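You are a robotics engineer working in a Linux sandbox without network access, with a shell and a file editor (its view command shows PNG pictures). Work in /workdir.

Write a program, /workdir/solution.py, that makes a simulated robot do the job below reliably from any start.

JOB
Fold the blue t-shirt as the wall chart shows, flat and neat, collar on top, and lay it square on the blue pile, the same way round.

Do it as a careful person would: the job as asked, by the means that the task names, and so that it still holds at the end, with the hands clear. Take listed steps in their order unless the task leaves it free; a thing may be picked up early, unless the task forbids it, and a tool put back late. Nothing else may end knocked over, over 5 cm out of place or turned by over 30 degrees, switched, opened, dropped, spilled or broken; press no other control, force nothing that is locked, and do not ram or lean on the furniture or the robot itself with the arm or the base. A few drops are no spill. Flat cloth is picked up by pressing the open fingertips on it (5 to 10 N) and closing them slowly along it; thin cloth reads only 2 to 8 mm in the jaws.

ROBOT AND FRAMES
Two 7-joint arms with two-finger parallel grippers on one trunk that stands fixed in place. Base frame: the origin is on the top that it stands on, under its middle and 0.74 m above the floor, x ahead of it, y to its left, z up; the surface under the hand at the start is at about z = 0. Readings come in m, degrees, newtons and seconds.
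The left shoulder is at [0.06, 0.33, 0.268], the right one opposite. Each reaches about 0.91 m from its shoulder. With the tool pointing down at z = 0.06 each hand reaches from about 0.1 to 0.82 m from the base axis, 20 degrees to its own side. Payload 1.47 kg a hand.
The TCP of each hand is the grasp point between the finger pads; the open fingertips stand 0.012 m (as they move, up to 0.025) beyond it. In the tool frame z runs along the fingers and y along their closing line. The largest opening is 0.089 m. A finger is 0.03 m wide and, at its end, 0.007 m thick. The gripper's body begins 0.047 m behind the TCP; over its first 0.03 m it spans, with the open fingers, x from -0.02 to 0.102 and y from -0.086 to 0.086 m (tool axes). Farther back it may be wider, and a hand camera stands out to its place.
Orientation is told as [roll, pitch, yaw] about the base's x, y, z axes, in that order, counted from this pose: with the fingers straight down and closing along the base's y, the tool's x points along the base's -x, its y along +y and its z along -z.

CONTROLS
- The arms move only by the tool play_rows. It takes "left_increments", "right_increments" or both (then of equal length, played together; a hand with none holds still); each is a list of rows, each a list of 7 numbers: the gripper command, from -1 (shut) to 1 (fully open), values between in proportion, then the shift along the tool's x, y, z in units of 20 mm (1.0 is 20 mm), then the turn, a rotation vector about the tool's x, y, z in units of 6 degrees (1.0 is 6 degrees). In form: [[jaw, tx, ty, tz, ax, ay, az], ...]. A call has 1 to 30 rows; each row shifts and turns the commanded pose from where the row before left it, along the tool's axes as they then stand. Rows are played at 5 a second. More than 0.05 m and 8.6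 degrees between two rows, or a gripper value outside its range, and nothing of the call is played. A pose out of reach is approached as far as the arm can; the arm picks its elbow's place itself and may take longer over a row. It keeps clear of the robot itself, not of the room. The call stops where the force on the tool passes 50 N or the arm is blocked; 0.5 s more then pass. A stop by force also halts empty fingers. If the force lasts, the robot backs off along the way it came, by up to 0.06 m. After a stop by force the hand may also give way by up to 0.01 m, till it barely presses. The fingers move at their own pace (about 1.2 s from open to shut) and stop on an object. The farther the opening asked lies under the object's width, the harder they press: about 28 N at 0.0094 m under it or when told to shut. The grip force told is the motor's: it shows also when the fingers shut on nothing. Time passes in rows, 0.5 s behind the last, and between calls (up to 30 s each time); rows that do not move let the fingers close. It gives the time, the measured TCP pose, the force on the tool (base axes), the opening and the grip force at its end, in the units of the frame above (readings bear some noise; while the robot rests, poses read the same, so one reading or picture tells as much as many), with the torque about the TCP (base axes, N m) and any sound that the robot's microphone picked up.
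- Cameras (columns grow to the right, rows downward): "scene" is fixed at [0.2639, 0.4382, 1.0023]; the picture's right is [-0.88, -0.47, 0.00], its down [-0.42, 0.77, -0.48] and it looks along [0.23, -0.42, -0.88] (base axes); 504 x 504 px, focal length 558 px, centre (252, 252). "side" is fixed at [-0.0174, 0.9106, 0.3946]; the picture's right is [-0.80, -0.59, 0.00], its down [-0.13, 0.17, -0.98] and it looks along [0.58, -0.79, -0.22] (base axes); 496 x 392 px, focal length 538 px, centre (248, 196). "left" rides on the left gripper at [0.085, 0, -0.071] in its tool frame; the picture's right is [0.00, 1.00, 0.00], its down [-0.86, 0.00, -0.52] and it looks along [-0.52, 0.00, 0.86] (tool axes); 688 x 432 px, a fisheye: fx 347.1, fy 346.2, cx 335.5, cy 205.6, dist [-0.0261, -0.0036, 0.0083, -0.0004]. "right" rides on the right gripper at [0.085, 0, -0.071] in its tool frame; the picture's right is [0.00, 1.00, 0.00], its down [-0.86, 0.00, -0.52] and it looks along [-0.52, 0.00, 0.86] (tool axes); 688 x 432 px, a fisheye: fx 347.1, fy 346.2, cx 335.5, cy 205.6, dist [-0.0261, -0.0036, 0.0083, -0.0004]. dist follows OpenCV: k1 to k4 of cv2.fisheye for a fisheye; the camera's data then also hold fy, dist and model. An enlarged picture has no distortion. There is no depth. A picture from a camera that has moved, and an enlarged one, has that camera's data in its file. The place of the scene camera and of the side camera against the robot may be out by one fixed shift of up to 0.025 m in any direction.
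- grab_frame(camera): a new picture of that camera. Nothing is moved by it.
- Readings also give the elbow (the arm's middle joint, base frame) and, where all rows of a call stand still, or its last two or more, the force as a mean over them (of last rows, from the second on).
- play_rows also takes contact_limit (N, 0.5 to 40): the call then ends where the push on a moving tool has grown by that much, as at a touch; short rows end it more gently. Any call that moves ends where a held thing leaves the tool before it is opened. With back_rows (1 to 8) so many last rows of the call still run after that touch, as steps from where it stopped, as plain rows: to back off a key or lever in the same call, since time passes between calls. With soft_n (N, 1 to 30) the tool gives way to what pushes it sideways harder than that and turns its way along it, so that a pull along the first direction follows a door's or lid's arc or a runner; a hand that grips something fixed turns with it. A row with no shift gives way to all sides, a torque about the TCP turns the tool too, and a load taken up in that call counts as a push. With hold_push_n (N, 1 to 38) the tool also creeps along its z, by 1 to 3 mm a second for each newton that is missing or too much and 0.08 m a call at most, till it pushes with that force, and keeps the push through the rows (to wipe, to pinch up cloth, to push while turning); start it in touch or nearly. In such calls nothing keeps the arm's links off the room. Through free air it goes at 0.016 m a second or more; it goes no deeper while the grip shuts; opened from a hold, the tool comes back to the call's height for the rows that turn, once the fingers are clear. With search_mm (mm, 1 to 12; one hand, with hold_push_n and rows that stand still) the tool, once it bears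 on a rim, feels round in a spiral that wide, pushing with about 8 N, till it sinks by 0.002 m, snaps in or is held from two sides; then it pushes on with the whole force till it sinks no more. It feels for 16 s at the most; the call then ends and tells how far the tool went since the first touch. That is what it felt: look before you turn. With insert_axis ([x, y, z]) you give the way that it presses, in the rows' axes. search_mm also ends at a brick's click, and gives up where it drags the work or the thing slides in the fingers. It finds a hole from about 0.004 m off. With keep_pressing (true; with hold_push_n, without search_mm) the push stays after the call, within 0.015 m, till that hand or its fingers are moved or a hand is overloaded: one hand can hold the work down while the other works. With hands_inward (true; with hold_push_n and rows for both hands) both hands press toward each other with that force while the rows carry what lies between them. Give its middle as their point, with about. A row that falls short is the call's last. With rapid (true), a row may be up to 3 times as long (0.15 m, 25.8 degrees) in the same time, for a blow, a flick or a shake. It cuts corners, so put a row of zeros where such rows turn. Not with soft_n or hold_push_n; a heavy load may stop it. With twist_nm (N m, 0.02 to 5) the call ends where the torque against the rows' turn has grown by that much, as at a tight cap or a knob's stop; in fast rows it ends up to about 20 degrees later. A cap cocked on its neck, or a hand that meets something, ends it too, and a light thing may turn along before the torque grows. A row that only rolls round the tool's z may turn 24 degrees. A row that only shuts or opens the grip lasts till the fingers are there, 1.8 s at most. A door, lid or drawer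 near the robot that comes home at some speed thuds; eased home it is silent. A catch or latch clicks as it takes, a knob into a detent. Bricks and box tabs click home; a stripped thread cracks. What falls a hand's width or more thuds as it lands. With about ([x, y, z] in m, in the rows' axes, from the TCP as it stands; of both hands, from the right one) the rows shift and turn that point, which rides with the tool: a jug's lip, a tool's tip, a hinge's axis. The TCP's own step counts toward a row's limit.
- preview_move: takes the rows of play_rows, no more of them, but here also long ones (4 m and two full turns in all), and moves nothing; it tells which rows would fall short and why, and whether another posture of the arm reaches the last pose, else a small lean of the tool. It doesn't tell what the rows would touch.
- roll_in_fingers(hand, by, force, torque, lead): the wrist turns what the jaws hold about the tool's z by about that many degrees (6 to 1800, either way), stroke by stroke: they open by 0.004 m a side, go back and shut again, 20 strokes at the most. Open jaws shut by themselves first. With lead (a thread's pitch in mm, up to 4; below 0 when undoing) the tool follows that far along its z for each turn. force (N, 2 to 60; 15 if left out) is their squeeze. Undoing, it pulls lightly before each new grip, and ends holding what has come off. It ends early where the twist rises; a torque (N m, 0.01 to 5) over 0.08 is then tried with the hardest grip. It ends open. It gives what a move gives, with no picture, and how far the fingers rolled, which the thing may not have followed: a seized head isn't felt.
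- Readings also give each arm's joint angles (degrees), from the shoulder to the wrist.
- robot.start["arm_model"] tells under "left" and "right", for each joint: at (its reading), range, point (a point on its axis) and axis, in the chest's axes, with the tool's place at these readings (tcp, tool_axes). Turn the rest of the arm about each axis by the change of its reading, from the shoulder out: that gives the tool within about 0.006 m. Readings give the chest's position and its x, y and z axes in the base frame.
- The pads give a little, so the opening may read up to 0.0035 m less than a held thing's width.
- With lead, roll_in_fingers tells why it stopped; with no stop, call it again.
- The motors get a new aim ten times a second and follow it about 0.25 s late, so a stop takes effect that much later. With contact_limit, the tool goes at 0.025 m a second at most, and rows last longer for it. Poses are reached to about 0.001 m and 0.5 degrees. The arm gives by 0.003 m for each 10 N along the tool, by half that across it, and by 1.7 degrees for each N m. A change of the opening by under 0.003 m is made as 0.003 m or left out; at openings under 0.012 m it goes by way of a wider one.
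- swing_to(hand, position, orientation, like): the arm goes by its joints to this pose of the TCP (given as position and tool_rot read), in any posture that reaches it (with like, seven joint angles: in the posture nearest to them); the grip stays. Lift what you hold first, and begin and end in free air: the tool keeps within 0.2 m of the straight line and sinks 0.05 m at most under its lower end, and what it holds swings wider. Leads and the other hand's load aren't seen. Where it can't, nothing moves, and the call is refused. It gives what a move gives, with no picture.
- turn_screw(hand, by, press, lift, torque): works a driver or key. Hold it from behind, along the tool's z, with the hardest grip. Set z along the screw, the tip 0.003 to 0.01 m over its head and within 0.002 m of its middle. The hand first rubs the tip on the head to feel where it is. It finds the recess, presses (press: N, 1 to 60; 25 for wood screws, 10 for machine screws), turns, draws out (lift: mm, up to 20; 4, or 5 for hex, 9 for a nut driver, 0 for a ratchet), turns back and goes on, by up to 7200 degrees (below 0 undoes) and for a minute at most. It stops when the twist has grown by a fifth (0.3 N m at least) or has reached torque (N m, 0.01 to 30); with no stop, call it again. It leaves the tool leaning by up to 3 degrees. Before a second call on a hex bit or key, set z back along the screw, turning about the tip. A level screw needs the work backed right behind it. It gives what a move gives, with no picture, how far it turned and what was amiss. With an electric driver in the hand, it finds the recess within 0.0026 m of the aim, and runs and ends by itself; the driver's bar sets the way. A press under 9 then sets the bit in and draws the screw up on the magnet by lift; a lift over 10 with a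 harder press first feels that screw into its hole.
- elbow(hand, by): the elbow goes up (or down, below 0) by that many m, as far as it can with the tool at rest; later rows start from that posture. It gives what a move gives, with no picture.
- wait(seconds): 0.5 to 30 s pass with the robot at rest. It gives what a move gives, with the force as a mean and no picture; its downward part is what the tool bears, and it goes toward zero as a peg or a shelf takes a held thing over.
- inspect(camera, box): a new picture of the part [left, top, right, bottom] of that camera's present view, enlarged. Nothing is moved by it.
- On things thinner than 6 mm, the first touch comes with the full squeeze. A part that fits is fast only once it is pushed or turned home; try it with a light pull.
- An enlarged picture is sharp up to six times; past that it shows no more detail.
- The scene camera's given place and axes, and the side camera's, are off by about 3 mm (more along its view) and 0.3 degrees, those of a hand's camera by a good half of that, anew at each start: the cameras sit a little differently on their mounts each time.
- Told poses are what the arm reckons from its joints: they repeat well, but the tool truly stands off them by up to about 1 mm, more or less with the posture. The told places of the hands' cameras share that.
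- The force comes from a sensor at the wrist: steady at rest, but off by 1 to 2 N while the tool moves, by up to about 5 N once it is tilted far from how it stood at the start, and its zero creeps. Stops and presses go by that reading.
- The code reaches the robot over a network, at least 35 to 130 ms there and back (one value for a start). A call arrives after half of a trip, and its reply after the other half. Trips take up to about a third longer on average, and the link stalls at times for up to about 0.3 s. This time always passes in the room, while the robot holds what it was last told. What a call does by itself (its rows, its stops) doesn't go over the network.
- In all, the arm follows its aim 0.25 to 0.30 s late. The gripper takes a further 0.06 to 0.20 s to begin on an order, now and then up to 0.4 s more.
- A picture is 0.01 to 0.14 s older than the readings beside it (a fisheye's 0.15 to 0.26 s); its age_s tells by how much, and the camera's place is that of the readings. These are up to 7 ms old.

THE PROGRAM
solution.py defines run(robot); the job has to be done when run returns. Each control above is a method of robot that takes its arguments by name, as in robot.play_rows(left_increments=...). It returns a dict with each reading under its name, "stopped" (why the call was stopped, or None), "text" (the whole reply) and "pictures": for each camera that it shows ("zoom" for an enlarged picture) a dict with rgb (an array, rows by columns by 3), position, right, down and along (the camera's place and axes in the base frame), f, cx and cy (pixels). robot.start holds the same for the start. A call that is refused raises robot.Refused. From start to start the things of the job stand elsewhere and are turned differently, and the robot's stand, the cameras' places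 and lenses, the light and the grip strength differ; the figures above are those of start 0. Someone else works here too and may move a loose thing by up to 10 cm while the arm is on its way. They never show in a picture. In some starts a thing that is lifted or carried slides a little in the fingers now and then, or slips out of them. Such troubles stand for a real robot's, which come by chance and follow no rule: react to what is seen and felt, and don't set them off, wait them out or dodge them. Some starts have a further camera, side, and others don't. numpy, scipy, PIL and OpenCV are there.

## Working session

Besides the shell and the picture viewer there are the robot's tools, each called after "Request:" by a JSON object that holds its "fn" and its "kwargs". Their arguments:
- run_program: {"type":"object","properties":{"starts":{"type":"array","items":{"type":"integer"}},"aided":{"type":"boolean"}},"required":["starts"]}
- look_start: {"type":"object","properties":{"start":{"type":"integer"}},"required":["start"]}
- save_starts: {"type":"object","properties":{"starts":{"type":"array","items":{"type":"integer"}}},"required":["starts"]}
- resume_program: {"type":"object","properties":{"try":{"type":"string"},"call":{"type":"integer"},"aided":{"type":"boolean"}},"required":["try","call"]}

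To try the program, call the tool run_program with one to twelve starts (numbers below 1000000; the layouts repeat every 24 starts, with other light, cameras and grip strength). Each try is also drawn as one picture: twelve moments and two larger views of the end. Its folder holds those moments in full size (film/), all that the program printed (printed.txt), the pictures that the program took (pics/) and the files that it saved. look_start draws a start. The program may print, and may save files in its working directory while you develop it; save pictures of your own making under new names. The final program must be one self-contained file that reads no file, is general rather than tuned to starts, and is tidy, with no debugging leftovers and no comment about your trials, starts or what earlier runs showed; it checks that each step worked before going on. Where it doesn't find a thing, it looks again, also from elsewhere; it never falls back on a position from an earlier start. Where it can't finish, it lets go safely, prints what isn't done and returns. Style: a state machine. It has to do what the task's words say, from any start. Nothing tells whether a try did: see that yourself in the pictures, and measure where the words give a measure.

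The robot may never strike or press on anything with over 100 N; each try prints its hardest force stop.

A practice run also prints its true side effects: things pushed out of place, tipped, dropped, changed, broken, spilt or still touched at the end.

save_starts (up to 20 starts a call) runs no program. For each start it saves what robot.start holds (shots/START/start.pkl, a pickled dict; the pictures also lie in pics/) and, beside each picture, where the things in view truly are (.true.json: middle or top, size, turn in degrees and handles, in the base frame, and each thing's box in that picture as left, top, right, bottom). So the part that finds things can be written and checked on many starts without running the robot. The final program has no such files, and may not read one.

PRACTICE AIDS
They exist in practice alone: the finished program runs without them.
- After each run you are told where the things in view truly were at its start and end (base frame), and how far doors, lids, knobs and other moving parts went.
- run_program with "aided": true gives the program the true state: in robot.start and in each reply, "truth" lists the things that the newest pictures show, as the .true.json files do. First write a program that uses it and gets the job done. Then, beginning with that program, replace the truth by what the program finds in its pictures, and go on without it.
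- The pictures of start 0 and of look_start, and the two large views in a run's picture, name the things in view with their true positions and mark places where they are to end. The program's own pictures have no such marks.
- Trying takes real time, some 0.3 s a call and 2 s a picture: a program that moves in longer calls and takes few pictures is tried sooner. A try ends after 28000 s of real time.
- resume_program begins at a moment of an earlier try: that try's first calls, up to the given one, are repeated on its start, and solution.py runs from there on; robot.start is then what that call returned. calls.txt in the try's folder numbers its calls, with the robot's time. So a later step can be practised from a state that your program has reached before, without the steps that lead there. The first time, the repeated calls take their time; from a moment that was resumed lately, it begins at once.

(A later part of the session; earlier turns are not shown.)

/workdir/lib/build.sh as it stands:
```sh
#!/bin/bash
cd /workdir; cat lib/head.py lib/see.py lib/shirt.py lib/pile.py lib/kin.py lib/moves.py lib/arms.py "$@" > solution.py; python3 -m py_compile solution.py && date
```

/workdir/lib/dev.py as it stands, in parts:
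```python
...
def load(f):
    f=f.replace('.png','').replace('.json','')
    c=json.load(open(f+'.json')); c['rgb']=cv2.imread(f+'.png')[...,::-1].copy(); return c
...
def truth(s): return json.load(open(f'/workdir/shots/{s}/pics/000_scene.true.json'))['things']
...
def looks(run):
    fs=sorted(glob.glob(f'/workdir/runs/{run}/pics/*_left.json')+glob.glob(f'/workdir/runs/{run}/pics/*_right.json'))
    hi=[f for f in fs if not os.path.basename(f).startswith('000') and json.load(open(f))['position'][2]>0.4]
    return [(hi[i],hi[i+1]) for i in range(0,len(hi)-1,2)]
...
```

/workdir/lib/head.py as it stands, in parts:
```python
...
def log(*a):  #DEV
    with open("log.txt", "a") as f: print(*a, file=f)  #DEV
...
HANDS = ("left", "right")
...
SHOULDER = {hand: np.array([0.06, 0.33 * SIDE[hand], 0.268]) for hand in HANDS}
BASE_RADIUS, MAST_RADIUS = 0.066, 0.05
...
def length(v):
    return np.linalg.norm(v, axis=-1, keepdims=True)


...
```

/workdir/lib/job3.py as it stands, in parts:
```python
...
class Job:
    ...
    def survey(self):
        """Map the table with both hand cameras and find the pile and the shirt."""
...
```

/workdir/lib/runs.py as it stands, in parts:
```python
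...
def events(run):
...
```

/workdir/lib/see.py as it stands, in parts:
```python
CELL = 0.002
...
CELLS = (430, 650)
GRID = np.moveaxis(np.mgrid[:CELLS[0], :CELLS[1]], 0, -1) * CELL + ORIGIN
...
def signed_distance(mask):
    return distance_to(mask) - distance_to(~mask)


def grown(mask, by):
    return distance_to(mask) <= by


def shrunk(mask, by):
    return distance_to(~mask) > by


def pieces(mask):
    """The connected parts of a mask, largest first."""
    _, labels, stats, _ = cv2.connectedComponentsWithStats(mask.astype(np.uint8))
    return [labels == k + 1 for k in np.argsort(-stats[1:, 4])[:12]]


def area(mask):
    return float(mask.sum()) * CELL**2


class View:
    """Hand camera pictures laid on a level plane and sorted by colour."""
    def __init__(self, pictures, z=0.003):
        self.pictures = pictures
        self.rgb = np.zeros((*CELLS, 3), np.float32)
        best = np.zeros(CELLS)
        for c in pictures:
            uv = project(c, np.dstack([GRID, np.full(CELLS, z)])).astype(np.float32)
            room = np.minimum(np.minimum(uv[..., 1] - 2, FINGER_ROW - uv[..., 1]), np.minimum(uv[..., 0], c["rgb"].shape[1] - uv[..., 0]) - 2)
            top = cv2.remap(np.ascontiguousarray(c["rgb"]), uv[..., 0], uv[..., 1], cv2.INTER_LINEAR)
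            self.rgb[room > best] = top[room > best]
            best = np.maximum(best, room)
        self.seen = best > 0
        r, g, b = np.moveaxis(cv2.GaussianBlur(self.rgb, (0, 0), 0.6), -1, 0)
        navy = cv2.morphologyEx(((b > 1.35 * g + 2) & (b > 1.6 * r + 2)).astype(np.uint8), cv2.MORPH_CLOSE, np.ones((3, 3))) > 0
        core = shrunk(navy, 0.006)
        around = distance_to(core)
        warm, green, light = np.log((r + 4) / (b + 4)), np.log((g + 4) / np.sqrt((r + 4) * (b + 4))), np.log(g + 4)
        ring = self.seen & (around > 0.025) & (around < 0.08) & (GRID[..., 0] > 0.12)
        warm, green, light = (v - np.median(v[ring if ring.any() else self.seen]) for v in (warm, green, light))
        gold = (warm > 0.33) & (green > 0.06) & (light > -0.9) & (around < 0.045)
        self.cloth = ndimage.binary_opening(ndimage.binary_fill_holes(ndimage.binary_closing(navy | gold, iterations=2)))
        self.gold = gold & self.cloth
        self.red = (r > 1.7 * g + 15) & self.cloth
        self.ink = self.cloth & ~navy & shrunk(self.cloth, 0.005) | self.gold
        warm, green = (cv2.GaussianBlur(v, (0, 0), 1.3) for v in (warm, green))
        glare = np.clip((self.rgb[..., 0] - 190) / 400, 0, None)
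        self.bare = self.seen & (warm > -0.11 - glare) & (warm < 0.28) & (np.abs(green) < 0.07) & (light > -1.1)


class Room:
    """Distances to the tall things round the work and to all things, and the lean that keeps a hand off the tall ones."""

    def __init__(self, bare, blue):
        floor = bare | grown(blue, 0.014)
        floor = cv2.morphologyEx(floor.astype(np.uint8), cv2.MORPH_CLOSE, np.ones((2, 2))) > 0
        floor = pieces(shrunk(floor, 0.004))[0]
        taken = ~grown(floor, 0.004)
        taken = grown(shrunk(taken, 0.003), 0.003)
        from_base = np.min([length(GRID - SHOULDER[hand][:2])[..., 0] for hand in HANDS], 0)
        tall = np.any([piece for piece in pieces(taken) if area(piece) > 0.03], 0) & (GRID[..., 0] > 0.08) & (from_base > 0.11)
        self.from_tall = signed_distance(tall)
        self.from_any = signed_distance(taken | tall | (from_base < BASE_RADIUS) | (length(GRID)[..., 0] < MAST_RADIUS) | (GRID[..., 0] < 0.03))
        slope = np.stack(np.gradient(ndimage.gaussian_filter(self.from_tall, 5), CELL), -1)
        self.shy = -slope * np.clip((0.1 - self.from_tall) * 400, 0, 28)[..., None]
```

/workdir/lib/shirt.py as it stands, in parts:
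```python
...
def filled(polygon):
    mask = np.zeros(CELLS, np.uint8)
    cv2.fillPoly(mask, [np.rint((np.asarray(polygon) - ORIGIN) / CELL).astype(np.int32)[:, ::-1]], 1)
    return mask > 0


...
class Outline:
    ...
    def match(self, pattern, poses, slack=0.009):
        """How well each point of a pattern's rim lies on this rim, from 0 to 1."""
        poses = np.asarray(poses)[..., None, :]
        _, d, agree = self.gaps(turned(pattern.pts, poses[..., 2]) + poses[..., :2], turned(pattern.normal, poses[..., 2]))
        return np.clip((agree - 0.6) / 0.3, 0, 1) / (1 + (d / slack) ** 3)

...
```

```bash
cd /workdir && python3 - <<'E'
from lib.runs import *
for s in (29,34,43,33,24):
    E=events(f'016_start{s}')
    print(s,[(i,e['lines'][0][0], [l.split()[0] for l in e['lines'][1:]][:2]) for i,e in enumerate(E) if any(l.startswith(('PACKET','ONPILE')) for l in e['lines'])])
E
ls start0/pics; ls v | head -50
```

```text
29 [(9, 'L', ['PACKET', 'way']), (10, 'E', ['ONPILE', 'off'])]
34 [(14, 'L', ['PACKET', 'way']), (15, 'E', ['ONPILE', 'off']), (16, 'E', ['ONPILE', 'off']), (17, 'E', ['ONPILE', 'off'])]
43 [(17, 'L', ['PACKET', 'way']), (18, 'E', ['ONPILE', 'off'])]
33 [(8, 'L', ['PACKET', 'way'])]
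24 [(16, 'L', ['PACKET', 'way'])]
000_left.json
000_left.png
000_right.json
000_right.png
000_scene.json
000_scene.png
000_side.json
000_side.png
a.png
b.png
data8.pkl
log.txt
m0.png
m1.png
m1.txt
m2.png
m2.txt
o1.txt
s8a.png
s8b.png
s8c.png
x011_hempinch_left.jpg
x012_hempinch_right.jpg
x012_turnend_left.jpg
x013_turnend_right.jpg
x016_hemend_left.jpg
x017_hemend_right.jpg
x030_turnpinch_left.jpg
x031_turnpinch_left.jpg
x031_turnpinch_right.jpg
x032_turnpinch_right.jpg
x033_turnmid_left.jpg
x034_turnmid_right.jpg
x035_turnend_left.jpg
x036_turnend_left.jpg
x036_turnend_right.jpg
x037_turnend_right.jpg
```

```bash
cd /workdir && S=0.2 N=400 C=4 python3 z.py 016 a 29:8 29:9 29:10 43:17 34:13 34:14 34:15 43:18
```

```text
(no output)
```

View /workdir/v/a.png

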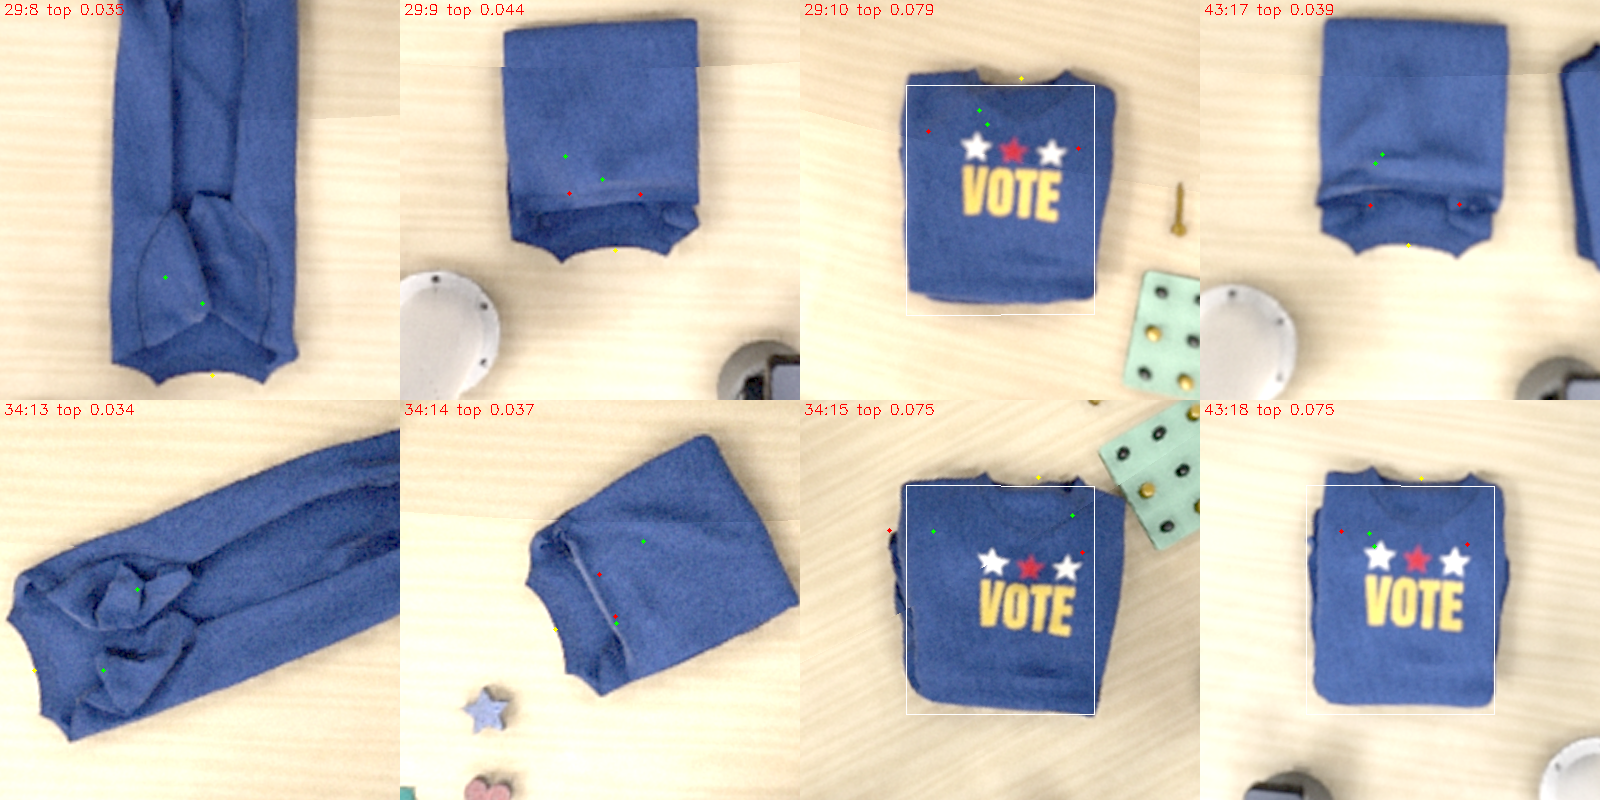

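View /workdir/start0/pics/000_scene.png

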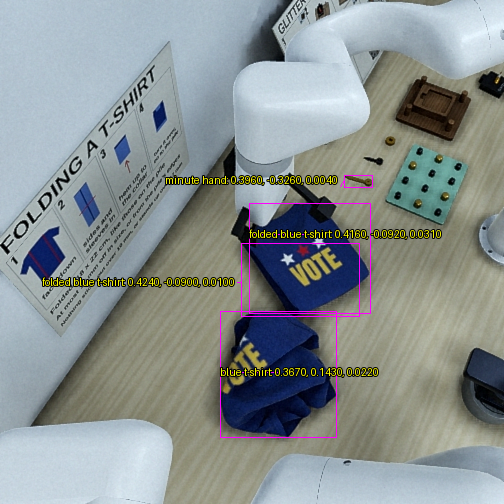

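```bash
cd /workdir && cat > t18.py <<'E'
from lib.runs import *
for run in sorted(glob.glob('runs/016_start*')+glob.glob('runs/007_start*')+glob.glob('runs/011_start*')):
    s=int(run.split('start')[1]); r=run[5:]
    pair=survey(s)[:2] if '007' in r else [load(f) for f in looks(r)[0]]
    v=View(pair); T=truth(s%24)
    rr,g,b=np.moveaxis(cv2.GaussianBlur(v.rgb,(0,0),0.6),-1,0)
    navy=(b > 1.35 * g + 2) & (b > 1.6 * rr + 2)
    big=np.any([p for p in pieces(v.cloth) if area(p)>0.015],0)
    ring=v.bare&grown(big,0.08)&~grown(big,0.025)
    tg=np.median(g[ring]); tb=np.median(b[ring]); tr=np.median(rr[ring])
    m=shrunk(big&navy,0.004)
    L=np.log((g+4)/(tg+4)); W=np.log((b+4)/(rr+4))-np.log((tb+4)/(tr+4))
    out=f'{r:12s} table {tr:.0f},{tg:.0f},{tb:.0f} shirt L {np.percentile(L[m],[1,50,99]).round(2)} W {np.percentile(W[m],[1,50,99]).round(2)}'
    for p in pieces(v.cloth&~grown(big,0.006)):
        if area(p)>1e-4: out+=f' | {GRID[p].mean(0).round(2)} a{area(p)*1e4:.0f} L{np.percentile(L[p],[10,50,90]).round(2)} W{np.percentile(W[p],[10,50,90]).round(2)}'
    print(out[:330])
E
python3 t18.py; python3 -c "
from lib.dev import *
for t in truth(10): print({k:v for k,v in t.items() if k!='box'})" | cut -c1-260
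```

```text
007_start0   table 162,162,141 shirt L [-2.9  -1.53 -1.18] W [1.23 1.67 2.06] | [0.2  0.52] a6 L[-0.63 -0.55 -0.52] W[0.65 0.73 0.78]
007_start1   table 159,135,100 shirt L [-2.98 -1.52 -1.25] W [1.19 1.58 1.93] | [0.55 0.53] a68 L[-1.86 -1.74 -1.68] W[1.61 2.08 2.14] | [0.71 0.37] a68 L[-1.05 -0.65 -0.6 ] W[1.04 1.14 1.32] | [0.59 0.5 ] a31 L[-1.87 -1.73 -1.6 ] W[1.22 2.04 2.15] | [0.51 0.58] a31 L[-1.86 -1.74 -1.57] W[1.24 2.06 2.16]
007_start11  table 162,143,116 shirt L [-2.97 -1.65 -1.27] W [1.26 1.68 2.01] | [0.76 0.09] a72 L[-2.04 -1.81 -1.71] W[0.58 2.12 2.29] | [ 0.79 -0.14] a63 L[-1.24 -0.75 -0.69] W[0.96 1.16 1.38] | [ 0.82 -0.4 ] a40 L[-0.78 -0.74 -0.71] W[0.99 1.18 1.2 ] | [ 0.77 -0.52] a14 L[-1.87 -1.65 -0.79] W[0.94 1.85 2.21] | [0.04 0.43] a1 L
007_start16  table 154,144,119 shirt L [-3.1  -1.53 -1.18] W [1.16 1.61 1.99] | [0.55 0.53] a144 L[-2.05 -1.87 -1.75] W[0.96 2.07 2.18] | [0.7  0.37] a76 L[-1.12 -0.76 -0.68] W[0.89 1.15 1.3 ]
007_start19  table 158,142,109 shirt L [-2.81 -1.54 -1.23] W [1.25 1.58 2.03] | [0.06 0.48] a1 L[-0.62 -0.47 -0.3 ] W[0.97 1.12 1.34]
007_start2   table 151,134,107 shirt L [-2.88 -1.57 -1.13] W [1.19 1.57 2.08] | [0.73 0.39] a77 L[-1.04 -0.71 -0.64] W[0.95 1.12 1.28] | [0.56 0.55] a74 L[-1.93 -1.79 -1.66] W[1.33 2.09 2.33] | [0.61 0.51] a33 L[-1.93 -1.76 -1.4 ] W[1.05 1.95 2.24] | [0.53 0.6 ] a32 L[-1.89 -1.73 -1.41] W[1.05 1.95 2.26]
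007_start20  table 187,172,140 shirt L [-2.58 -1.52 -1.12] W [1.16 1.5  1.92] | [0.06 0.53] a1 L[-0.62 -0.47 -0.37] W[0.91 1.03 1.33]
007_start21  table 162,145,122 shirt L [-2.81 -1.53 -1.21] W [1.26 1.66 2.01] | [0.2  0.48] a3 L[-0.49 -0.47 -0.44] W[0.75 0.78 0.8 ]
007_start22  table 164,150,123 shirt L [-2.89 -1.44 -1.08] W [1.15 1.48 2.  ]
007_start4   table 162,146,123 shirt L [-2.94 -1.48 -1.23] W [1.2  1.52 1.97]
007_start6   table 161,148,125 shirt L [-2.85 -1.55 -1.18] W [1.24 1.62 1.99] | [0.25 0.53] a2 L[-0.75 -0.72 -0.68] W[0.71 0.73 0.74] | [0.05 0.53] a1 L[-0.57 -0.38 -0.27] W[0.81 0.97 1.19]
007_start8   table 179,161,123 shirt L [-2.67 -1.53 -1.09] W [1.14 1.54 1.86]
011_start12  table 185,167,129 shirt L [-2.67 -1.51 -1.14] W [1.16 1.46 1.9 ]
011_start13  table 175,162,133 shirt L [-2.7  -1.53 -1.22] W [1.21 1.52 2.06] | [0.06 0.43] a2 L[-0.72 -0.53 -0.32] W[0.81 1.05 1.33]
011_start14  table 176,160,128 shirt L [-2.6  -1.49 -1.15] W [1.21 1.49 1.93] | [0.06 0.43] a1 L[-0.48 -0.36 -0.22] W[0.87 1.07 1.26]
011_start17  table 163,146,111 shirt L [-2.83 -1.53 -1.19] W [1.21 1.55 1.93]
011_start18  table 181,164,137 shirt L [-2.75 -1.57 -1.2 ] W [1.21 1.51 2.02] | [0.06 0.43] a1 L[-0.66 -0.54 -0.31] W[0.78 1.05 1.27]
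011_start20  table 182,168,137 shirt L [-2.63 -1.53 -1.14] W [1.16 1.49 1.91] | [0.06 0.53] a1 L[-0.65 -0.51 -0.34] W[0.84 1.06 1.29]
011_start23  table 179,153,120 shirt L [-2.95 -1.49 -1.12] W [1.18 1.46 1.99]
011_start3   table 170,142,105 shirt L [-2.8  -1.56 -1.17] W [1.23 1.55 1.93] | [0.06 0.43] a1 L[-0.57 -0.51 -0.35] W[1.03 1.21 1.38]
011_start5   table 170,159,139 shirt L [-2.79 -1.54 -1.26] W [1.24 1.58 2.08] | [0.2  0.43] a6 L[-0.56 -0.52 -0.49] W[0.68 0.74 0.77]
011_start6   table 166,152,129 shirt L [-2.85 -1.51 -1.21] W [1.23 1.6  2.  ] | [0.25 0.53] a1 L[-0.7  -0.68 -0.66] W[0.71 0.71 0.72] | [0.05 0.53] a1 L[-0.52 -0.34 -0.17] W[0.74 0.94 1.15]
011_start7   table 163,154,122 shirt L [-2.72 -1.51 -1.22] W [1.23 1.52 1.99] | [0.06 0.43] a1 L[-0.54 -0.42 -0.2 ] W[0.82 1.09 1.29]
011_start9   table 165,142,110 shirt L [-2.75 -1.58 -1.28] W [1.25 1.56 1.98] | [0.06 0.44] a1 L[-0.8  -0.7  -0.55] W[1.01 1.16 1.41]
016_start24  table 170,163,140 shirt L [-2.79 -1.51 -1.05] W [1.19 1.59 2.05] | [0.2  0.53] a6 L[-0.48 -0.43 -0.39] W[0.67 0.73 0.77]
016_start25  table 200,174,136 shirt L [-3.02 -1.43 -1.16] W [1.1  1.4  1.84] | [0.56 0.54] a71 L[-1.71 -1.62 -1.53] W[1.43 1.86 1.95] | [0.74 0.39] a45 L[-0.92 -0.57 -0.54] W[0.97 1.04 1.19] | [0.6 0.5] a32 L[-1.72 -1.62 -1.42] W[1.13 1.84 1.98] | [0.52 0.58] a32 L[-1.71 -1.62 -1.45] W[1.11 1.82 1.96] | [0.68 0.36] a25 L[-1.   
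016_start28  table 187,166,137 shirt L [-2.78 -1.46 -1.  ] W [1.13 1.5  1.96]
016_start29  table 162,140,108 shirt L [-2.83 -1.59 -1.22] W [1.25 1.58 2.  ]
016_start32  table 152,138,119 shirt L [-2.85 -1.56 -1.26] W [1.21 1.63 2.  ] | [0.25 0.63] a2 L[-0.73 -0.69 -0.66] W[0.7  0.71 0.73]
016_start33  table 160,149,127 shirt L [-2.62 -1.53 -1.21] W [1.21 1.53 2.03] | [0.06 0.43] a1 L[-0.61 -0.45 -0.36] W[0.83 0.92 1.15] | [0.25 0.43] a1 L[-0.56 -0.54 -0.5 ] W[0.69 0.7  0.71]
016_start34  table 159,137,103 shirt L [-2.88 -1.57 -1.11] W [1.21 1.62 2.02]
016_start35  table 181,160,128 shirt L [-2.97 -1.57 -1.26] W [1.2  1.54 2.02] | [0.76 0.08] a68 L[-1.77 -1.57 -1.47] W[0.55 1.97 2.11] | [ 0.79 -0.14] a58 L[-1.06 -0.55 -0.49] W[0.96 1.1  1.32] | [ 0.83 -0.4 ] a39 L[-0.57 -0.54 -0.51] W[0.98 1.11 1.13] | [ 0.77 -0.53] a11 L[-1.8  -1.67 -0.72] W[0.95 1.9  2.09]
016_start39  table 189,174,150 shirt L [-2.67 -1.44 -1.13] W [1.18 1.49 1.97] | [0.06 0.53] a1 L[-0.6  -0.5  -0.29] W[0.8  1.07 1.29]
016_start42  table 192,173,141 shirt L [-2.79 -1.49 -1.23] W [1.17 1.41 1.93] | [0.06 0.43] a1 L[-0.49 -0.43 -0.29] W[0.91 1.02 1.2 ]
016_start43  table 172,151,117 shirt L [-2.7  -1.48 -1.18] W [1.25 1.54 1.95]
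016_start45  table 185,168,132 shirt L [-2.79 -1.44 -1.18] W [1.18 1.48 2.  ]
{'name': 'blue t-shirt', 'centre': [0.415, 0.168, 0.022], 'corners': [[0.309, 0.23, 0.003], [0.408, 0.061, 0.011], [0.527, 0.159, 0.002], [0.396, 0.294, 0.023]], 'top_z': 0.062, 'own_corners': [[0.405, 0.198, 0.001], [0.39, 0.172, 0.002], [0.45, 0.122, 0.001],
{'name': 'folded blue t-shirt', 'centre': [0.282, -0.124, 0.031], 'size': [0.189, 0.229, 0.021], 'yaw': -120.0, 'tilt': 0, 'foot_top_z': [0.021, 0.042]}
{'name': 'folded blue t-shirt', 'centre': [0.29, -0.121, 0.01], 'size': [0.189, 0.229, 0.021], 'yaw': -123.0, 'tilt': 0, 'foot_top_z': [-0.002, 0.022]}
{'name': 'star paperweight', 'centre': [0.255, 0.521, 0.008], 'size': [0.048, 0.045, 0.016], 'yaw': -82.0, 'tilt': 0, 'foot_top_z': [0.0, 0.016]}
{'name': 'heart paperweight', 'centre': [0.163, 0.521, 0.008], 'size': [0.046, 0.044, 0.016], 'yaw': -100.0, 'tilt': 0, 'foot_top_z': [0.0, 0.016]}
{'name': 'minute hand', 'centre': [0.446, -0.326, 0.004], 'size': [0.016, 0.062, 0.008], 'yaw': -82.0, 'tilt': 0, 'foot_top_z': [0.0, 0.008]}
```

```bash
cd /workdir && for s in 24 28 29 32 33 34 35 39 42 43; do echo "== $s"; grep -E "^(CHECK|FOLD|   side|DRAW|PACKET)" runs/016_start$s/log.txt | awk '/^   side/{l[$2]=$0;next} /^FOLD side/{print l[$3];next} {print}' | sed 's/  */ /g' | cut -c1-220; done; grep -hE "force|block" runs/016*/log.txt | cut -c1-150 | head -12
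```

```text
== 24
 side 1 [0.023 0.137] [0.335 0.172] 0.172 True [0.092 0.092]
CHECK (-1,) [ 0.603 0.285 -176.09 ] moved [-0.001 -0.001] [0.433 0.252] 0.75 [85 87 88 87 88 88 87 84 83 81]
DRAW (0, 1) [ 0.603 0.285 -176.09 ] [ 0.585 0.197 -176.09 ] 0.031
CHECK (-1,) [ 0.583 0.21 -178.349] moved [ 0.002 -0.014] [0.432 0.259] 0.79 [ 93 96 96 98 98 101 102 101 101 102]
DRAW (0, 1) [ 0.583 0.21 -178.349] [ 0.584 0.18 -178.349] 0.033
CHECK (-1,) [ 0.58 0.197 -177.633] moved [ 0.003 -0.017] [0.431 0.262] 0.71 [103 100 100 102 101 103 103 103 106 104]
 side -1 [0.02 0.14] [0.322 0.227] 0.177 True [0.084 0.084]
CHECK () [ 0.581 0.185 -173.852] moved [-0. 0.012] [0.439 0.176] 0.8 [89 87 86 88 89 89 89 88 92 90] [89 91 89 87 90 89 88 86 85 85]
FOLD hem [0.439 0.176] [0.028 0.074] [ 0.017 -0.074] 0.397 0.001
PACKET [ 0.365 0.178 -168.519] moved [ 0.012 -0.016] [0.229 0.181] out 0.002 fill 0.93
== 28
 side 1 [0.025 0.134] [0.348 0.158] 0.158 True [0.092 0.092]
CHECK (-1,) [ 0.336 0.45 -89.095] moved [0.001 0.009] [0.445 0.254] 0.66 [76 81 84 85 87 86 85 82 68 56]
 side 1 [0.02 0.134] [0.272 0.181] 0.181 True [0.092 0.092]
CHECK (-1,) [ 0.542 0.134 160.616] moved [-0.003 0. ] [0.436 0.246] 0.85 [83 87 88 87 87 86 86 86 88 91]
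DRAW (0, 1) [ 0.542 0.134 160.616] [ 0.522 0.077 160.616] 0.032
== 29
 side 1 [0.027 0.136] [0.32 0.223] 0.223 True [0.092 0.092]
CHECK (-1,) [ 0.586 0.168 -179.039] moved [0.001 0.001] [0.438 0.241] 0.64 [77 78 81 83 82 82 82 82 80 77]
 side -1 [0.024 0.138] [0.349 0.171] 0.171 True [0.099 0.099]
CHECK () [ 0.586 0.16 179.416] moved [-0. 0.008] [0.433 0.182] 0.91 [89 90 90 90 91 89 90 90 90 89] [87 86 86 90 91 91 90 90 92 91]
FOLD hem [0.433 0.182] [0.019 0.076] [ 0.024 -0.07 ] 0.385 -0.002
PACKET [ 0.369 0.171 182.765] moved [ 0.008 -0.009] [0.231 0.19 ] out 0.004 fill 0.945
== 32
 side 1 [0.022 0.137] [0.271 0.173] 0.173 True [0.092 0.092]
CHECK (-1,) [ 0.641 0.204 148.367] moved [-0.002 0.002] [0.443 0.245] 0.73 [82 83 83 84 83 84 84 86 89 96]
DRAW (0, 1) [ 0.641 0.204 148.367] [ 0.552 -0.113 118.367] 0.011
CHECK (-1,) [ 0.557 -0.107 118.176] moved [ 0.003 -0.007] [0.438 0.253] 0.86 [ 89 91 92 93 94 94 94 96 93 101]
 side -1 [0.023 0.137] [0.331 0.225] 0.225 True [0.094 0.091]
== 33
 side 1 [0.022 0.14 ] [0.349 0.176] 0.176 True [0.092 0.092]
CHECK (-1,) [ 0.596 0.155 -170.974] moved [-0.003 0. ] [0.434 0.251] 0.93 [89 90 92 92 93 92 92 92 92 92]
 side -1 [0.026 0.135] [0.343 0.186] 0.186 True [0.095 0.093]
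CHECK () [ 0.595 0.159 -168.896] moved [ 0. -0.004] [0.435 0.189] 0.92 [ 92 93 94 93 93 90 93 95 99 100] [89 91 93 93 97 96 94 94 94 93]
FOLD hem [0.435 0.189] [0.024 0.08 ] [ 0.019 -0.072] 0.391 0.001
PACKET [ 0.383 0.112 -168.035] moved [0.01 0.006] [0.229 0.191] out 0.002 fill 0.938
 side -1 [0.019 0.141] [0.34 0.183] 0.183 True [0.092 0.092]
CHECK (1,) [ 0.615 0.109 -178.865] moved [-0.002 0.001] [0.437 0.259] 0.94 [91 93 96 97 98 96 93 92 91 89]
 side 1 [0.019 0.135] [0.3 0.188] 0.188 True [0.091 0.093]
== 34
 side -1 [0.027 0.137] [0.319 0.173] 0.173 True [0.092 0.092]
 side 1 [0.031 0.137] [0.288 0.176] 0.176 True [0.092 0.092]
CHECK (-1,) [ 0.508 0.044 111.614] moved [-0.004 -0.004] [0.439 0.241] 0.66 [75 77 79 79 79 79 79 78 76 74]
 side -1 [0.03 0.139] [0.318 0.179] 0.179 True [0.099 0.099]
CHECK () [ 0.518 0.047 111.842] moved [-0. -0.01] [0.436 0.183] 0.9 [87 89 91 92 92 93 93 91 90 88] [84 89 92 92 92 92 90 91 93 90]
FOLD hem [0.436 0.183] [0.02 0.072] [ 0.02 -0.069] 0.392 -0.0
PACKET [ 0.451 0.254 116.343] moved [ 0.011 -0.015] [0.236 0.191] out 0.002 fill 0.918
== 35
 side 1 [0.024 0.136] [0.347 0.206] 0.176 True [0.092 0.092]
CHECK (-1,) [ 0.516 0.066 179.936] moved [-0.001 0.003] [0.438 0.242] 0.73 [83 84 84 82 80 82 84 85 86 84]
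 side -1 [0.024 0.144] [0.326 0.205] 0.205 True [0.099 0.099]
CHECK () [ 0.516 0.076 179.863] moved [-0. -0.009] [0.438 0.187] 0.91 [93 93 93 92 91 91 93 93 95 94] [86 91 93 95 95 95 94 93 95 92]
DRAW (0, 1) [ 0.516 0.076 179.863] [ 0.471 -0.002 179.863] 0.01
CHECK () [ 0.474 0.002 179.243] moved [-0.003 -0.004] [0.435 0.193] 0.88 [93 94 94 95 95 96 96 97 99 96] [89 93 96 98 99 98 98 96 97 96]
FOLD hem [0.435 0.193] [0.028 0.08 ] [ 0.019 -0.074] 0.39 0.001
== 39
 side 1 [0.029 0.119] [0.319 0.228] 0.228 True [0.092 0.092]
CHECK (-1,) [ 0.541 0.1 105.537] moved [-0.004 -0.004] [0.431 0.251] 0.79 [73 84 90 91 90 89 89 89 86 85]
DRAW (0, 1) [ 0.541 0.1 105.537] [ 0.483 0.084 105.537] 0.032
CHECK (-1,) [ 0.522 0.102 110.41 ] moved [ 0.008 -0.042] [0.43 0.262] 0.79 [101 102 103 101 99 95 95 92 92 91]
DRAW (0, 1) [ 0.522 0.102 110.41 ] [ 0.497 0.085 110.41 ] 0.032
CHECK (-1,) [ 0.51 0.096 114.077] moved [ 0.006 -0.016] [0.431 0.266] 0.76 [108 108 107 104 100 97 94 91 87 86]
DRAW (-1, 0) [ 0.51 0.096 114.077] [ 0.521 0.04 106.577] 0.031
CHECK (-1,) [ 0.517 0.044 107.943] moved [0.005 0.003] [0.43 0.266] 0.75 [110 109 108 103 99 95 91 89 86 86]
 side -1 [0.022 0.141] [0.319 0.224] 0.224 True [0.084 0.096]
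== 42
 side 1 [0.028 0.138] [0.311 0.188] 0.188 True [0.092 0.092]
CHECK (-1,) [ 0.601 0.181 176.569] moved [-0. -0.001] [0.432 0.238] 0.62 [75 78 80 80 77 77 77 77 79 79]
DRAW (0, 1) [ 0.601 0.181 176.569] [ 0.597 0.121 176.569] 0.032
CHECK (-1,) [ 0.602 0.13 175.011] moved [-0.004 -0.009] [0.431 0.246] 0.77 [85 85 86 86 87 86 85 84 85 85]
 side -1 [0.022 0.138] [0.272 0.166] 0.166 True [0.099 0.099]
== 43
 side 1 [0.015 0.137] [0.333 0.18 ] 0.18 True [0.092 0.092]
CHECK (-1,) [ 0.643 0.211 171.409] moved [0. 0.] [0.436 0.241] 0.68 [83 83 83 82 82 81 80 80 81 80]
DRAW (0, 1) [ 0.643 0.211 171.409] [ 0.632 0.15 178.909] 0.031
CHECK (-1,) [ 0.632 0.161 178.219] moved [ 0. -0.011] [0.429 0.251] 0.88 [93 94 93 93 92 91 90 88 89 88]
 side -1 [0.022 0.137] [0.32 0.218] 0.178 True [0.092 0.096]
 side 1 [0.033 0.137] [0.334 0.22 ] 0.2 True [0.092 0.092]
CHECK (-1,) [ 0.647 0.211 171.459] moved [-0.003 -0.001] [0.434 0.239] 0.66 [86 86 83 78 76 76 75 74 74 76]
DRAW (0, 1) [ 0.647 0.211 171.459] [ 0.599 0.101 171.459] 0.031
CHECK (-1,) [ 0.603 0.118 172.083] moved [-0.002 -0.017] [0.429 0.246] 0.77 [94 92 89 84 86 84 83 82 81 82]
 side -1 [0.018 0.133] [0.328 0.222] 0.172 True [0.093 0.099]
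CHECK () [ 0.602 0.113 173.215] moved [0.001 0.005] [0.431 0.174] 0.74 [93 90 88 83 81 81 81 80 81 82] [91 92 91 91 91 90 88 87 85 84]
FOLD hem [0.431 0.174] [0.025 0.077] [ 0.019 -0.075] 0.381 0.006
PACKET [ 0.384 0.149 177.915] moved [ 0.011 -0.005] [0.23 0.182] out 0.001 fill 0.943
#114 [1658s t=212.4] lay/carry stopped in row 10 (left hand): the arm was blocked (forearm on something outside); the com | l [0.369 0.34  0.184] [-12
#214 [3417s t=404.0] pictures/rest stopped in row 9 (left hand): the arm was blocked (forearm on something outside); the comm | l [0.232 0.096 0.286] 
#218 [3428s t=410.9] pictures/rest stopped in row 4 (left hand): the arm was blocked; the commanded pose is now the measured  | l [0.249 0.163 0.33 ] 
#221 [3434s t=414.9] rest/untangle stopped (left hand): the arm was blocked (forearm on something outside); the commanded pos | l [0.244 0.172 0.34 ] 
#194 [2550s t=378.2] lay/take stopped in row 15 (left hand): the force on the tool passed its limit at 50 N (the reading | l [0.58  0.465 0.054] [100 
#207 [2606s t=399.6] lay/take stopped in row 2 (left hand): the force on the tool passed its limit at 50 N (the readings | l [0.581 0.466 0.016] [100 
#219 [2669s t=419.0] lay/take stopped in row 15 (left hand): the force on the tool passed its limit at 50 N (the reading | l [0.58  0.464 0.06 ] [100 
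#188 [2298s t=347.7] lay_packet/carry stopped in row 3 (left hand): the force on the tool passed its limit at 55 N (the readings | l [ 0.333 -0.162  0
#229 [2647s t=403.6] lay/take stopped in row 9 (right hand): the force on the tool passed its limit at 50 N (the reading | l [0.269 0.24  0.38 ] [0 0 
#262 [3049s t=446.0] lay/take stopped in row 3 (right hand): the force on the tool passed its limit at 50 N (the reading | l [0.271 0.241 0.38 ] [0 0 
#252 [3156s t=510.5] fold_side/take stopped in row 14 (right hand): the force on the tool passed its limit at 50 N (the readin | l [0.612 0.301 0.064]
#264 [3190s t=531.4] lay/take stopped in row 14 (right hand): the force on the tool passed its limit at 50 N (the readin | l [0.61  0.292 0.057] [103 
```

```bash
cd /workdir && python3 - <<'E'
import re,glob,collections
R=collections.defaultdict(lambda:np.zeros(3))
import numpy as np
for f in glob.glob('runs/016*/log.txt'):
    a=b=0
    for l in open(f):
        m=re.match(r'#\d+ \[(\d+)s t=([\d\.]+)\] (\S+)',l)
        if m:
            x,y=float(m[1]),float(m[2]); k=m[3]
            k=k if not k.startswith('look/') else k
            R[k]+=[1,x-a,y-b]; a,b=x,y
T=sum(R.values())
for k,v in sorted(R.items(),key=lambda kv:-kv[1][1])[:22]: print(f'{k:28s} n={v[0]:4.0f} real {v[1]/T[1]*100:4.1f}% {v[1]/v[0]:5.1f}s sim {v[2]/v[0]:4.1f}s ratio {v[1]/v[2]:.1f}')
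E
grep '^#' runs/016_start29/log.txt | sed -n 60,92p | cut -c1-60; nproc
```

```text
lay/carry                    n= 253 real 38.4%  60.2s sim  4.6s ratio 13.2
lay/take                     n= 443 real 22.9%  20.5s sim  2.5s ratio 8.3
lay/let_go                   n= 248 real  8.4%  13.4s sim  1.4s ratio 9.4
pictures/rest                n= 465 real  4.8%   4.1s sim  2.1s ratio 2.0
look/pictures                n= 380 real  3.9%   4.1s sim  2.0s ratio 2.0
take/spin                    n= 180 real  2.9%   6.4s sim  2.8s ratio 2.3
fold_side/take               n=  67 real  2.6%  15.5s sim  2.5s ratio 6.2
fold_side/carry              n=  21 real  1.9%  35.3s sim  2.6s ratio 13.6
lay_packet/carry             n=   9 real  1.9%  82.0s sim  3.4s ratio 24.0
fold_side/let_go             n=  38 real  1.6%  16.7s sim  1.5s ratio 11.3
rest/spin                    n= 238 real  1.6%   2.6s sim  1.6s ratio 1.6
lay_packet/take              n=  21 real  1.3%  24.8s sim  2.2s ratio 11.4
draw/take                    n=  30 real  1.3%  17.2s sim  2.5s ratio 6.9
fold_hem/take                n=  22 real  1.1%  19.8s sim  2.3s ratio 8.8
recover/let_go               n=  54 real  1.1%   7.9s sim  1.2s ratio 6.5
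draw/carry                   n=  10 real  0.8%  32.5s sim  2.1s ratio 15.8
draw/let_go                  n=  20 real  0.8%  15.8s sim  1.5s ratio 10.4
fold_hem/carry               n=   5 real  0.7%  57.6s sim  3.8s ratio 15.2
fold_hem/let_go              n=  12 real  0.6%  18.2s sim  1.5s ratio 12.2
lay_packet/let_go            n=  10 real  0.4%  17.3s sim  1.3s ratio 13.6
survey/pictures              n=  48 real  0.4%   3.3s sim  1.9s ratio 1.7
rest/untangle                n=  17 real  0.3%   7.7s sim  4.6s ratio 1.7
#76 [1042s t=148.4] rest/untangle  | l [0.27 0.24 0.38] [-18
#77 [1046s t=150.6] rest/spin  | l [0.27 0.24 0.38] [0 0 0] 
#78 [1048s t=152.6] look/pictures  | l [0.407 0.129 0.433] [
#80 [1051s t=154.3] look/pictures  | l [0.349 0.131 0.453] [
#82 [1055s t=156.0] pictures/rest  | l [0.269 0.24  0.379] [
#84 [1065s t=161.0] take/spin  | l [0.269 0.24  0.379] [-107
#85 [1068s t=164.2] lay/take  | l [0.534 0.273 0.026] [-90  
#86 [1075s t=165.3] lay/take  | l [0.534 0.272 0.003] [-90  
#87 [1103s t=167.5] lay/take  | l [0.519 0.272 0.002] [-90  
#88 [1150s t=172.3] lay/carry  | l [ 0.219 -0.146  0.433] [0
#89 [1189s t=176.7] lay/carry  | l [0.221 0.33  0.015] [  0 
#90 [1199s t=178.1] lay/let_go  | l [0.221 0.341 0.015] [  0
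#91 [1203s t=179.5] lay/let_go  | l [0.234 0.35  0.102] [  0
#92 [1207s t=183.2] pictures/rest  | l [0.272 0.24  0.38 ] [
#93 [1209s t=184.3] rest/spin  | l [0.272 0.241 0.38 ] [0 0 
#94 [1211s t=186.3] look/pictures  | l [0.347 0.129 0.433] [
#96 [1214s t=188.1] look/pictures  | l [0.289 0.13  0.453] [
#98 [1217s t=189.7] pictures/rest  | l [0.27  0.241 0.379] [
#99 [1218s t=190.7] rest/spin  | l [0.27  0.24  0.379] [0 0 
#101 [1224s t=193.9] take/spin  | l [0.27  0.24  0.379] [-23
#102 [1229s t=198.1] lay/take  | l [0.5   0.347 0.025] [0 0 
#103 [1234s t=199.2] lay/take  | l [0.501 0.345 0.003] [0 0 
#104 [1252s t=201.4] lay/take  | l [0.503 0.331 0.002] [0 0 
#105 [1293s t=206.4] lay/carry  | l [0.083 0.31  0.443] [ 90
#106 [1331s t=210.9] lay/carry  | l [0.56 0.31 0.01] [90  0 
#107 [1343s t=212.2] lay/let_go  | l [0.572 0.31  0.01 ] [90
#108 [1351s t=213.7] lay/let_go  | l [0.58  0.31  0.099] [90
#109 [1354s t=216.5] pictures/rest  | l [0.269 0.241 0.379] 
#110 [1359s t=220.5] rest/untangle  | l [0.269 0.241 0.379] 
#111 [1363s t=222.9] rest/spin  | l [0.269 0.241 0.379] [0 0
#112 [1365s t=224.8] look/pictures  | l [0.349 0.169 0.433] 
#114 [1369s t=226.5] look/pictures  | l [0.291 0.17  0.453] 
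#116 [1372s t=227.9] pictures/rest  | l [0.27  0.24  0.379] 
2
```

```bash
cd /workdir && python3 - <<'E'
import re
def sub(f,a,b,n=1):
    s=open(f).read(); assert s.count(a)>=1,(f,a); open(f,'w').write(s.replace(a,b) if n==0 else s.replace(a,b,n))
# ---------- see.py
s=open('lib/see.py').read()
s=s.replace("""        gold = (warm > 0.33)""","""        navy &= grown((warm < -1.0) & (light < -0.9), 0.005)
        gold = (warm > 0.33)""")
i=s.index('class Room:')
s=s[:i]+'''class Room:
    """Distances to what stands round the work, and the lean that keeps a hand off the tall things."""

    def __init__(self, bare, blue):
        floor = bare | grown(blue, 0.014)
        floor = cv2.morphologyEx(floor.astype(np.uint8), cv2.MORPH_CLOSE, np.ones((2, 2))) > 0
        floor = pieces(shrunk(floor, 0.004))[0]
        taken = grown(shrunk(~grown(floor, 0.004), 0.003), 0.003)
        from_base = np.min([length(GRID - SHOULDER[hand][:2])[..., 0] - BASE_RADIUS for hand in HANDS] + [length(GRID)[..., 0] - MAST_RADIUS], 0)
        off_robot = (GRID[..., 0] > 0.08) & (from_base > 0.045)
        tall = np.any([piece for piece in pieces(taken) if area(piece) > 0.03], 0) & off_robot
        inside = np.pad(np.ones(np.subtract(CELLS, 2), bool), 1)
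        self.from_tall = signed_distance(tall)
        self.from_loose = signed_distance(taken & ~tall & off_robot | ~inside & (GRID[..., 0] > 0.03))
        self.from_any = np.minimum(signed_distance(taken | (from_base < 0) | (GRID[..., 0] < 0.03)), self.from_loose - 0.025)
        slope = np.stack(np.gradient(ndimage.gaussian_filter(self.from_tall, 5), CELL), -1)
        self.shy = -slope * np.clip((0.1 - self.from_tall) * 400, 0, 28)[..., None]
        self.from_low = self.free = None
        self.barred = []

    def put_pile(self, outline):
        """Enter the pile: free is the room for cloth, from_low the room for fingers on the table."""
        from_pile = signed_distance(filled(outline))
        self.free, self.from_low = np.minimum(self.from_any, from_pile), np.minimum(self.from_loose, from_pile)


'''
open('lib/see.py','w').write(s)
E
cat t12.py; sed -n 1,200p lib/vis.py | head -5
```

```text
from lib.dev import *
def setup(n):
    if n in SURVEYS: sv=survey(n)
    elif n in (10,15): sv=None
    else: sv=survey(n)
    L=View(sv[:2]); pile=find_pile(View(sv[:2],0.038)); bare=L.bare|(View(sv[2:]).bare if len(sv)>2 else (GRID[...,1]<-.25)&(GRID[...,1]>-.45)&(GRID[...,0]<.55))
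    hidden=shadow_of(pile,np.array(sv[0]['position']))
    cloth=L.cloth&~hidden&grown(L.bare&(length(GRID-sv[0]['position'][:2])[...,0]<0.33),0.12)
    return L,Room(bare,pieces(ndimage.binary_opening(cloth))[0]|hidden),pile
if __name__=='__main__':
  ims=[]
  for n in map(int,sys.argv[1:]):
    L,room,pile=setup(n); t=time.time(); T=Table(room,pile); b=T.berths[0]
    print(n,round(time.time()-t,1),b,'fit',T.fit(shape_with((1,-1)),b).round(3),'folds',np.round([most(w) for w in folds(room,b,pile)],3),T.worth[[0,10,40,-1]],np.unique(T.berths[T.worth>T.worth.max()-.012,2]).astype(int))
    im=L.rgb.copy(); im[room.from_tall<0]*=.5
    ims.append(show(im,box=(0,.85,-.45,.64),k=.6,text=str(n),marks=[(placed(SHIRT.pts,b),(0,0,255))]))
  mont(ims,'v/a.png',6,ims[0].shape[0])
def blue(rgb):
    im = cv2.GaussianBlur(rgb, (0, 0), 0.8).astype(np.float32)
    r, g, b = im[..., 0], im[..., 1], im[..., 2]
    return ((b > 1.4 * g + 3) & (b > 1.7 * r + 3)).astype(np.uint8)
def lowest_ray(c, hold):
```

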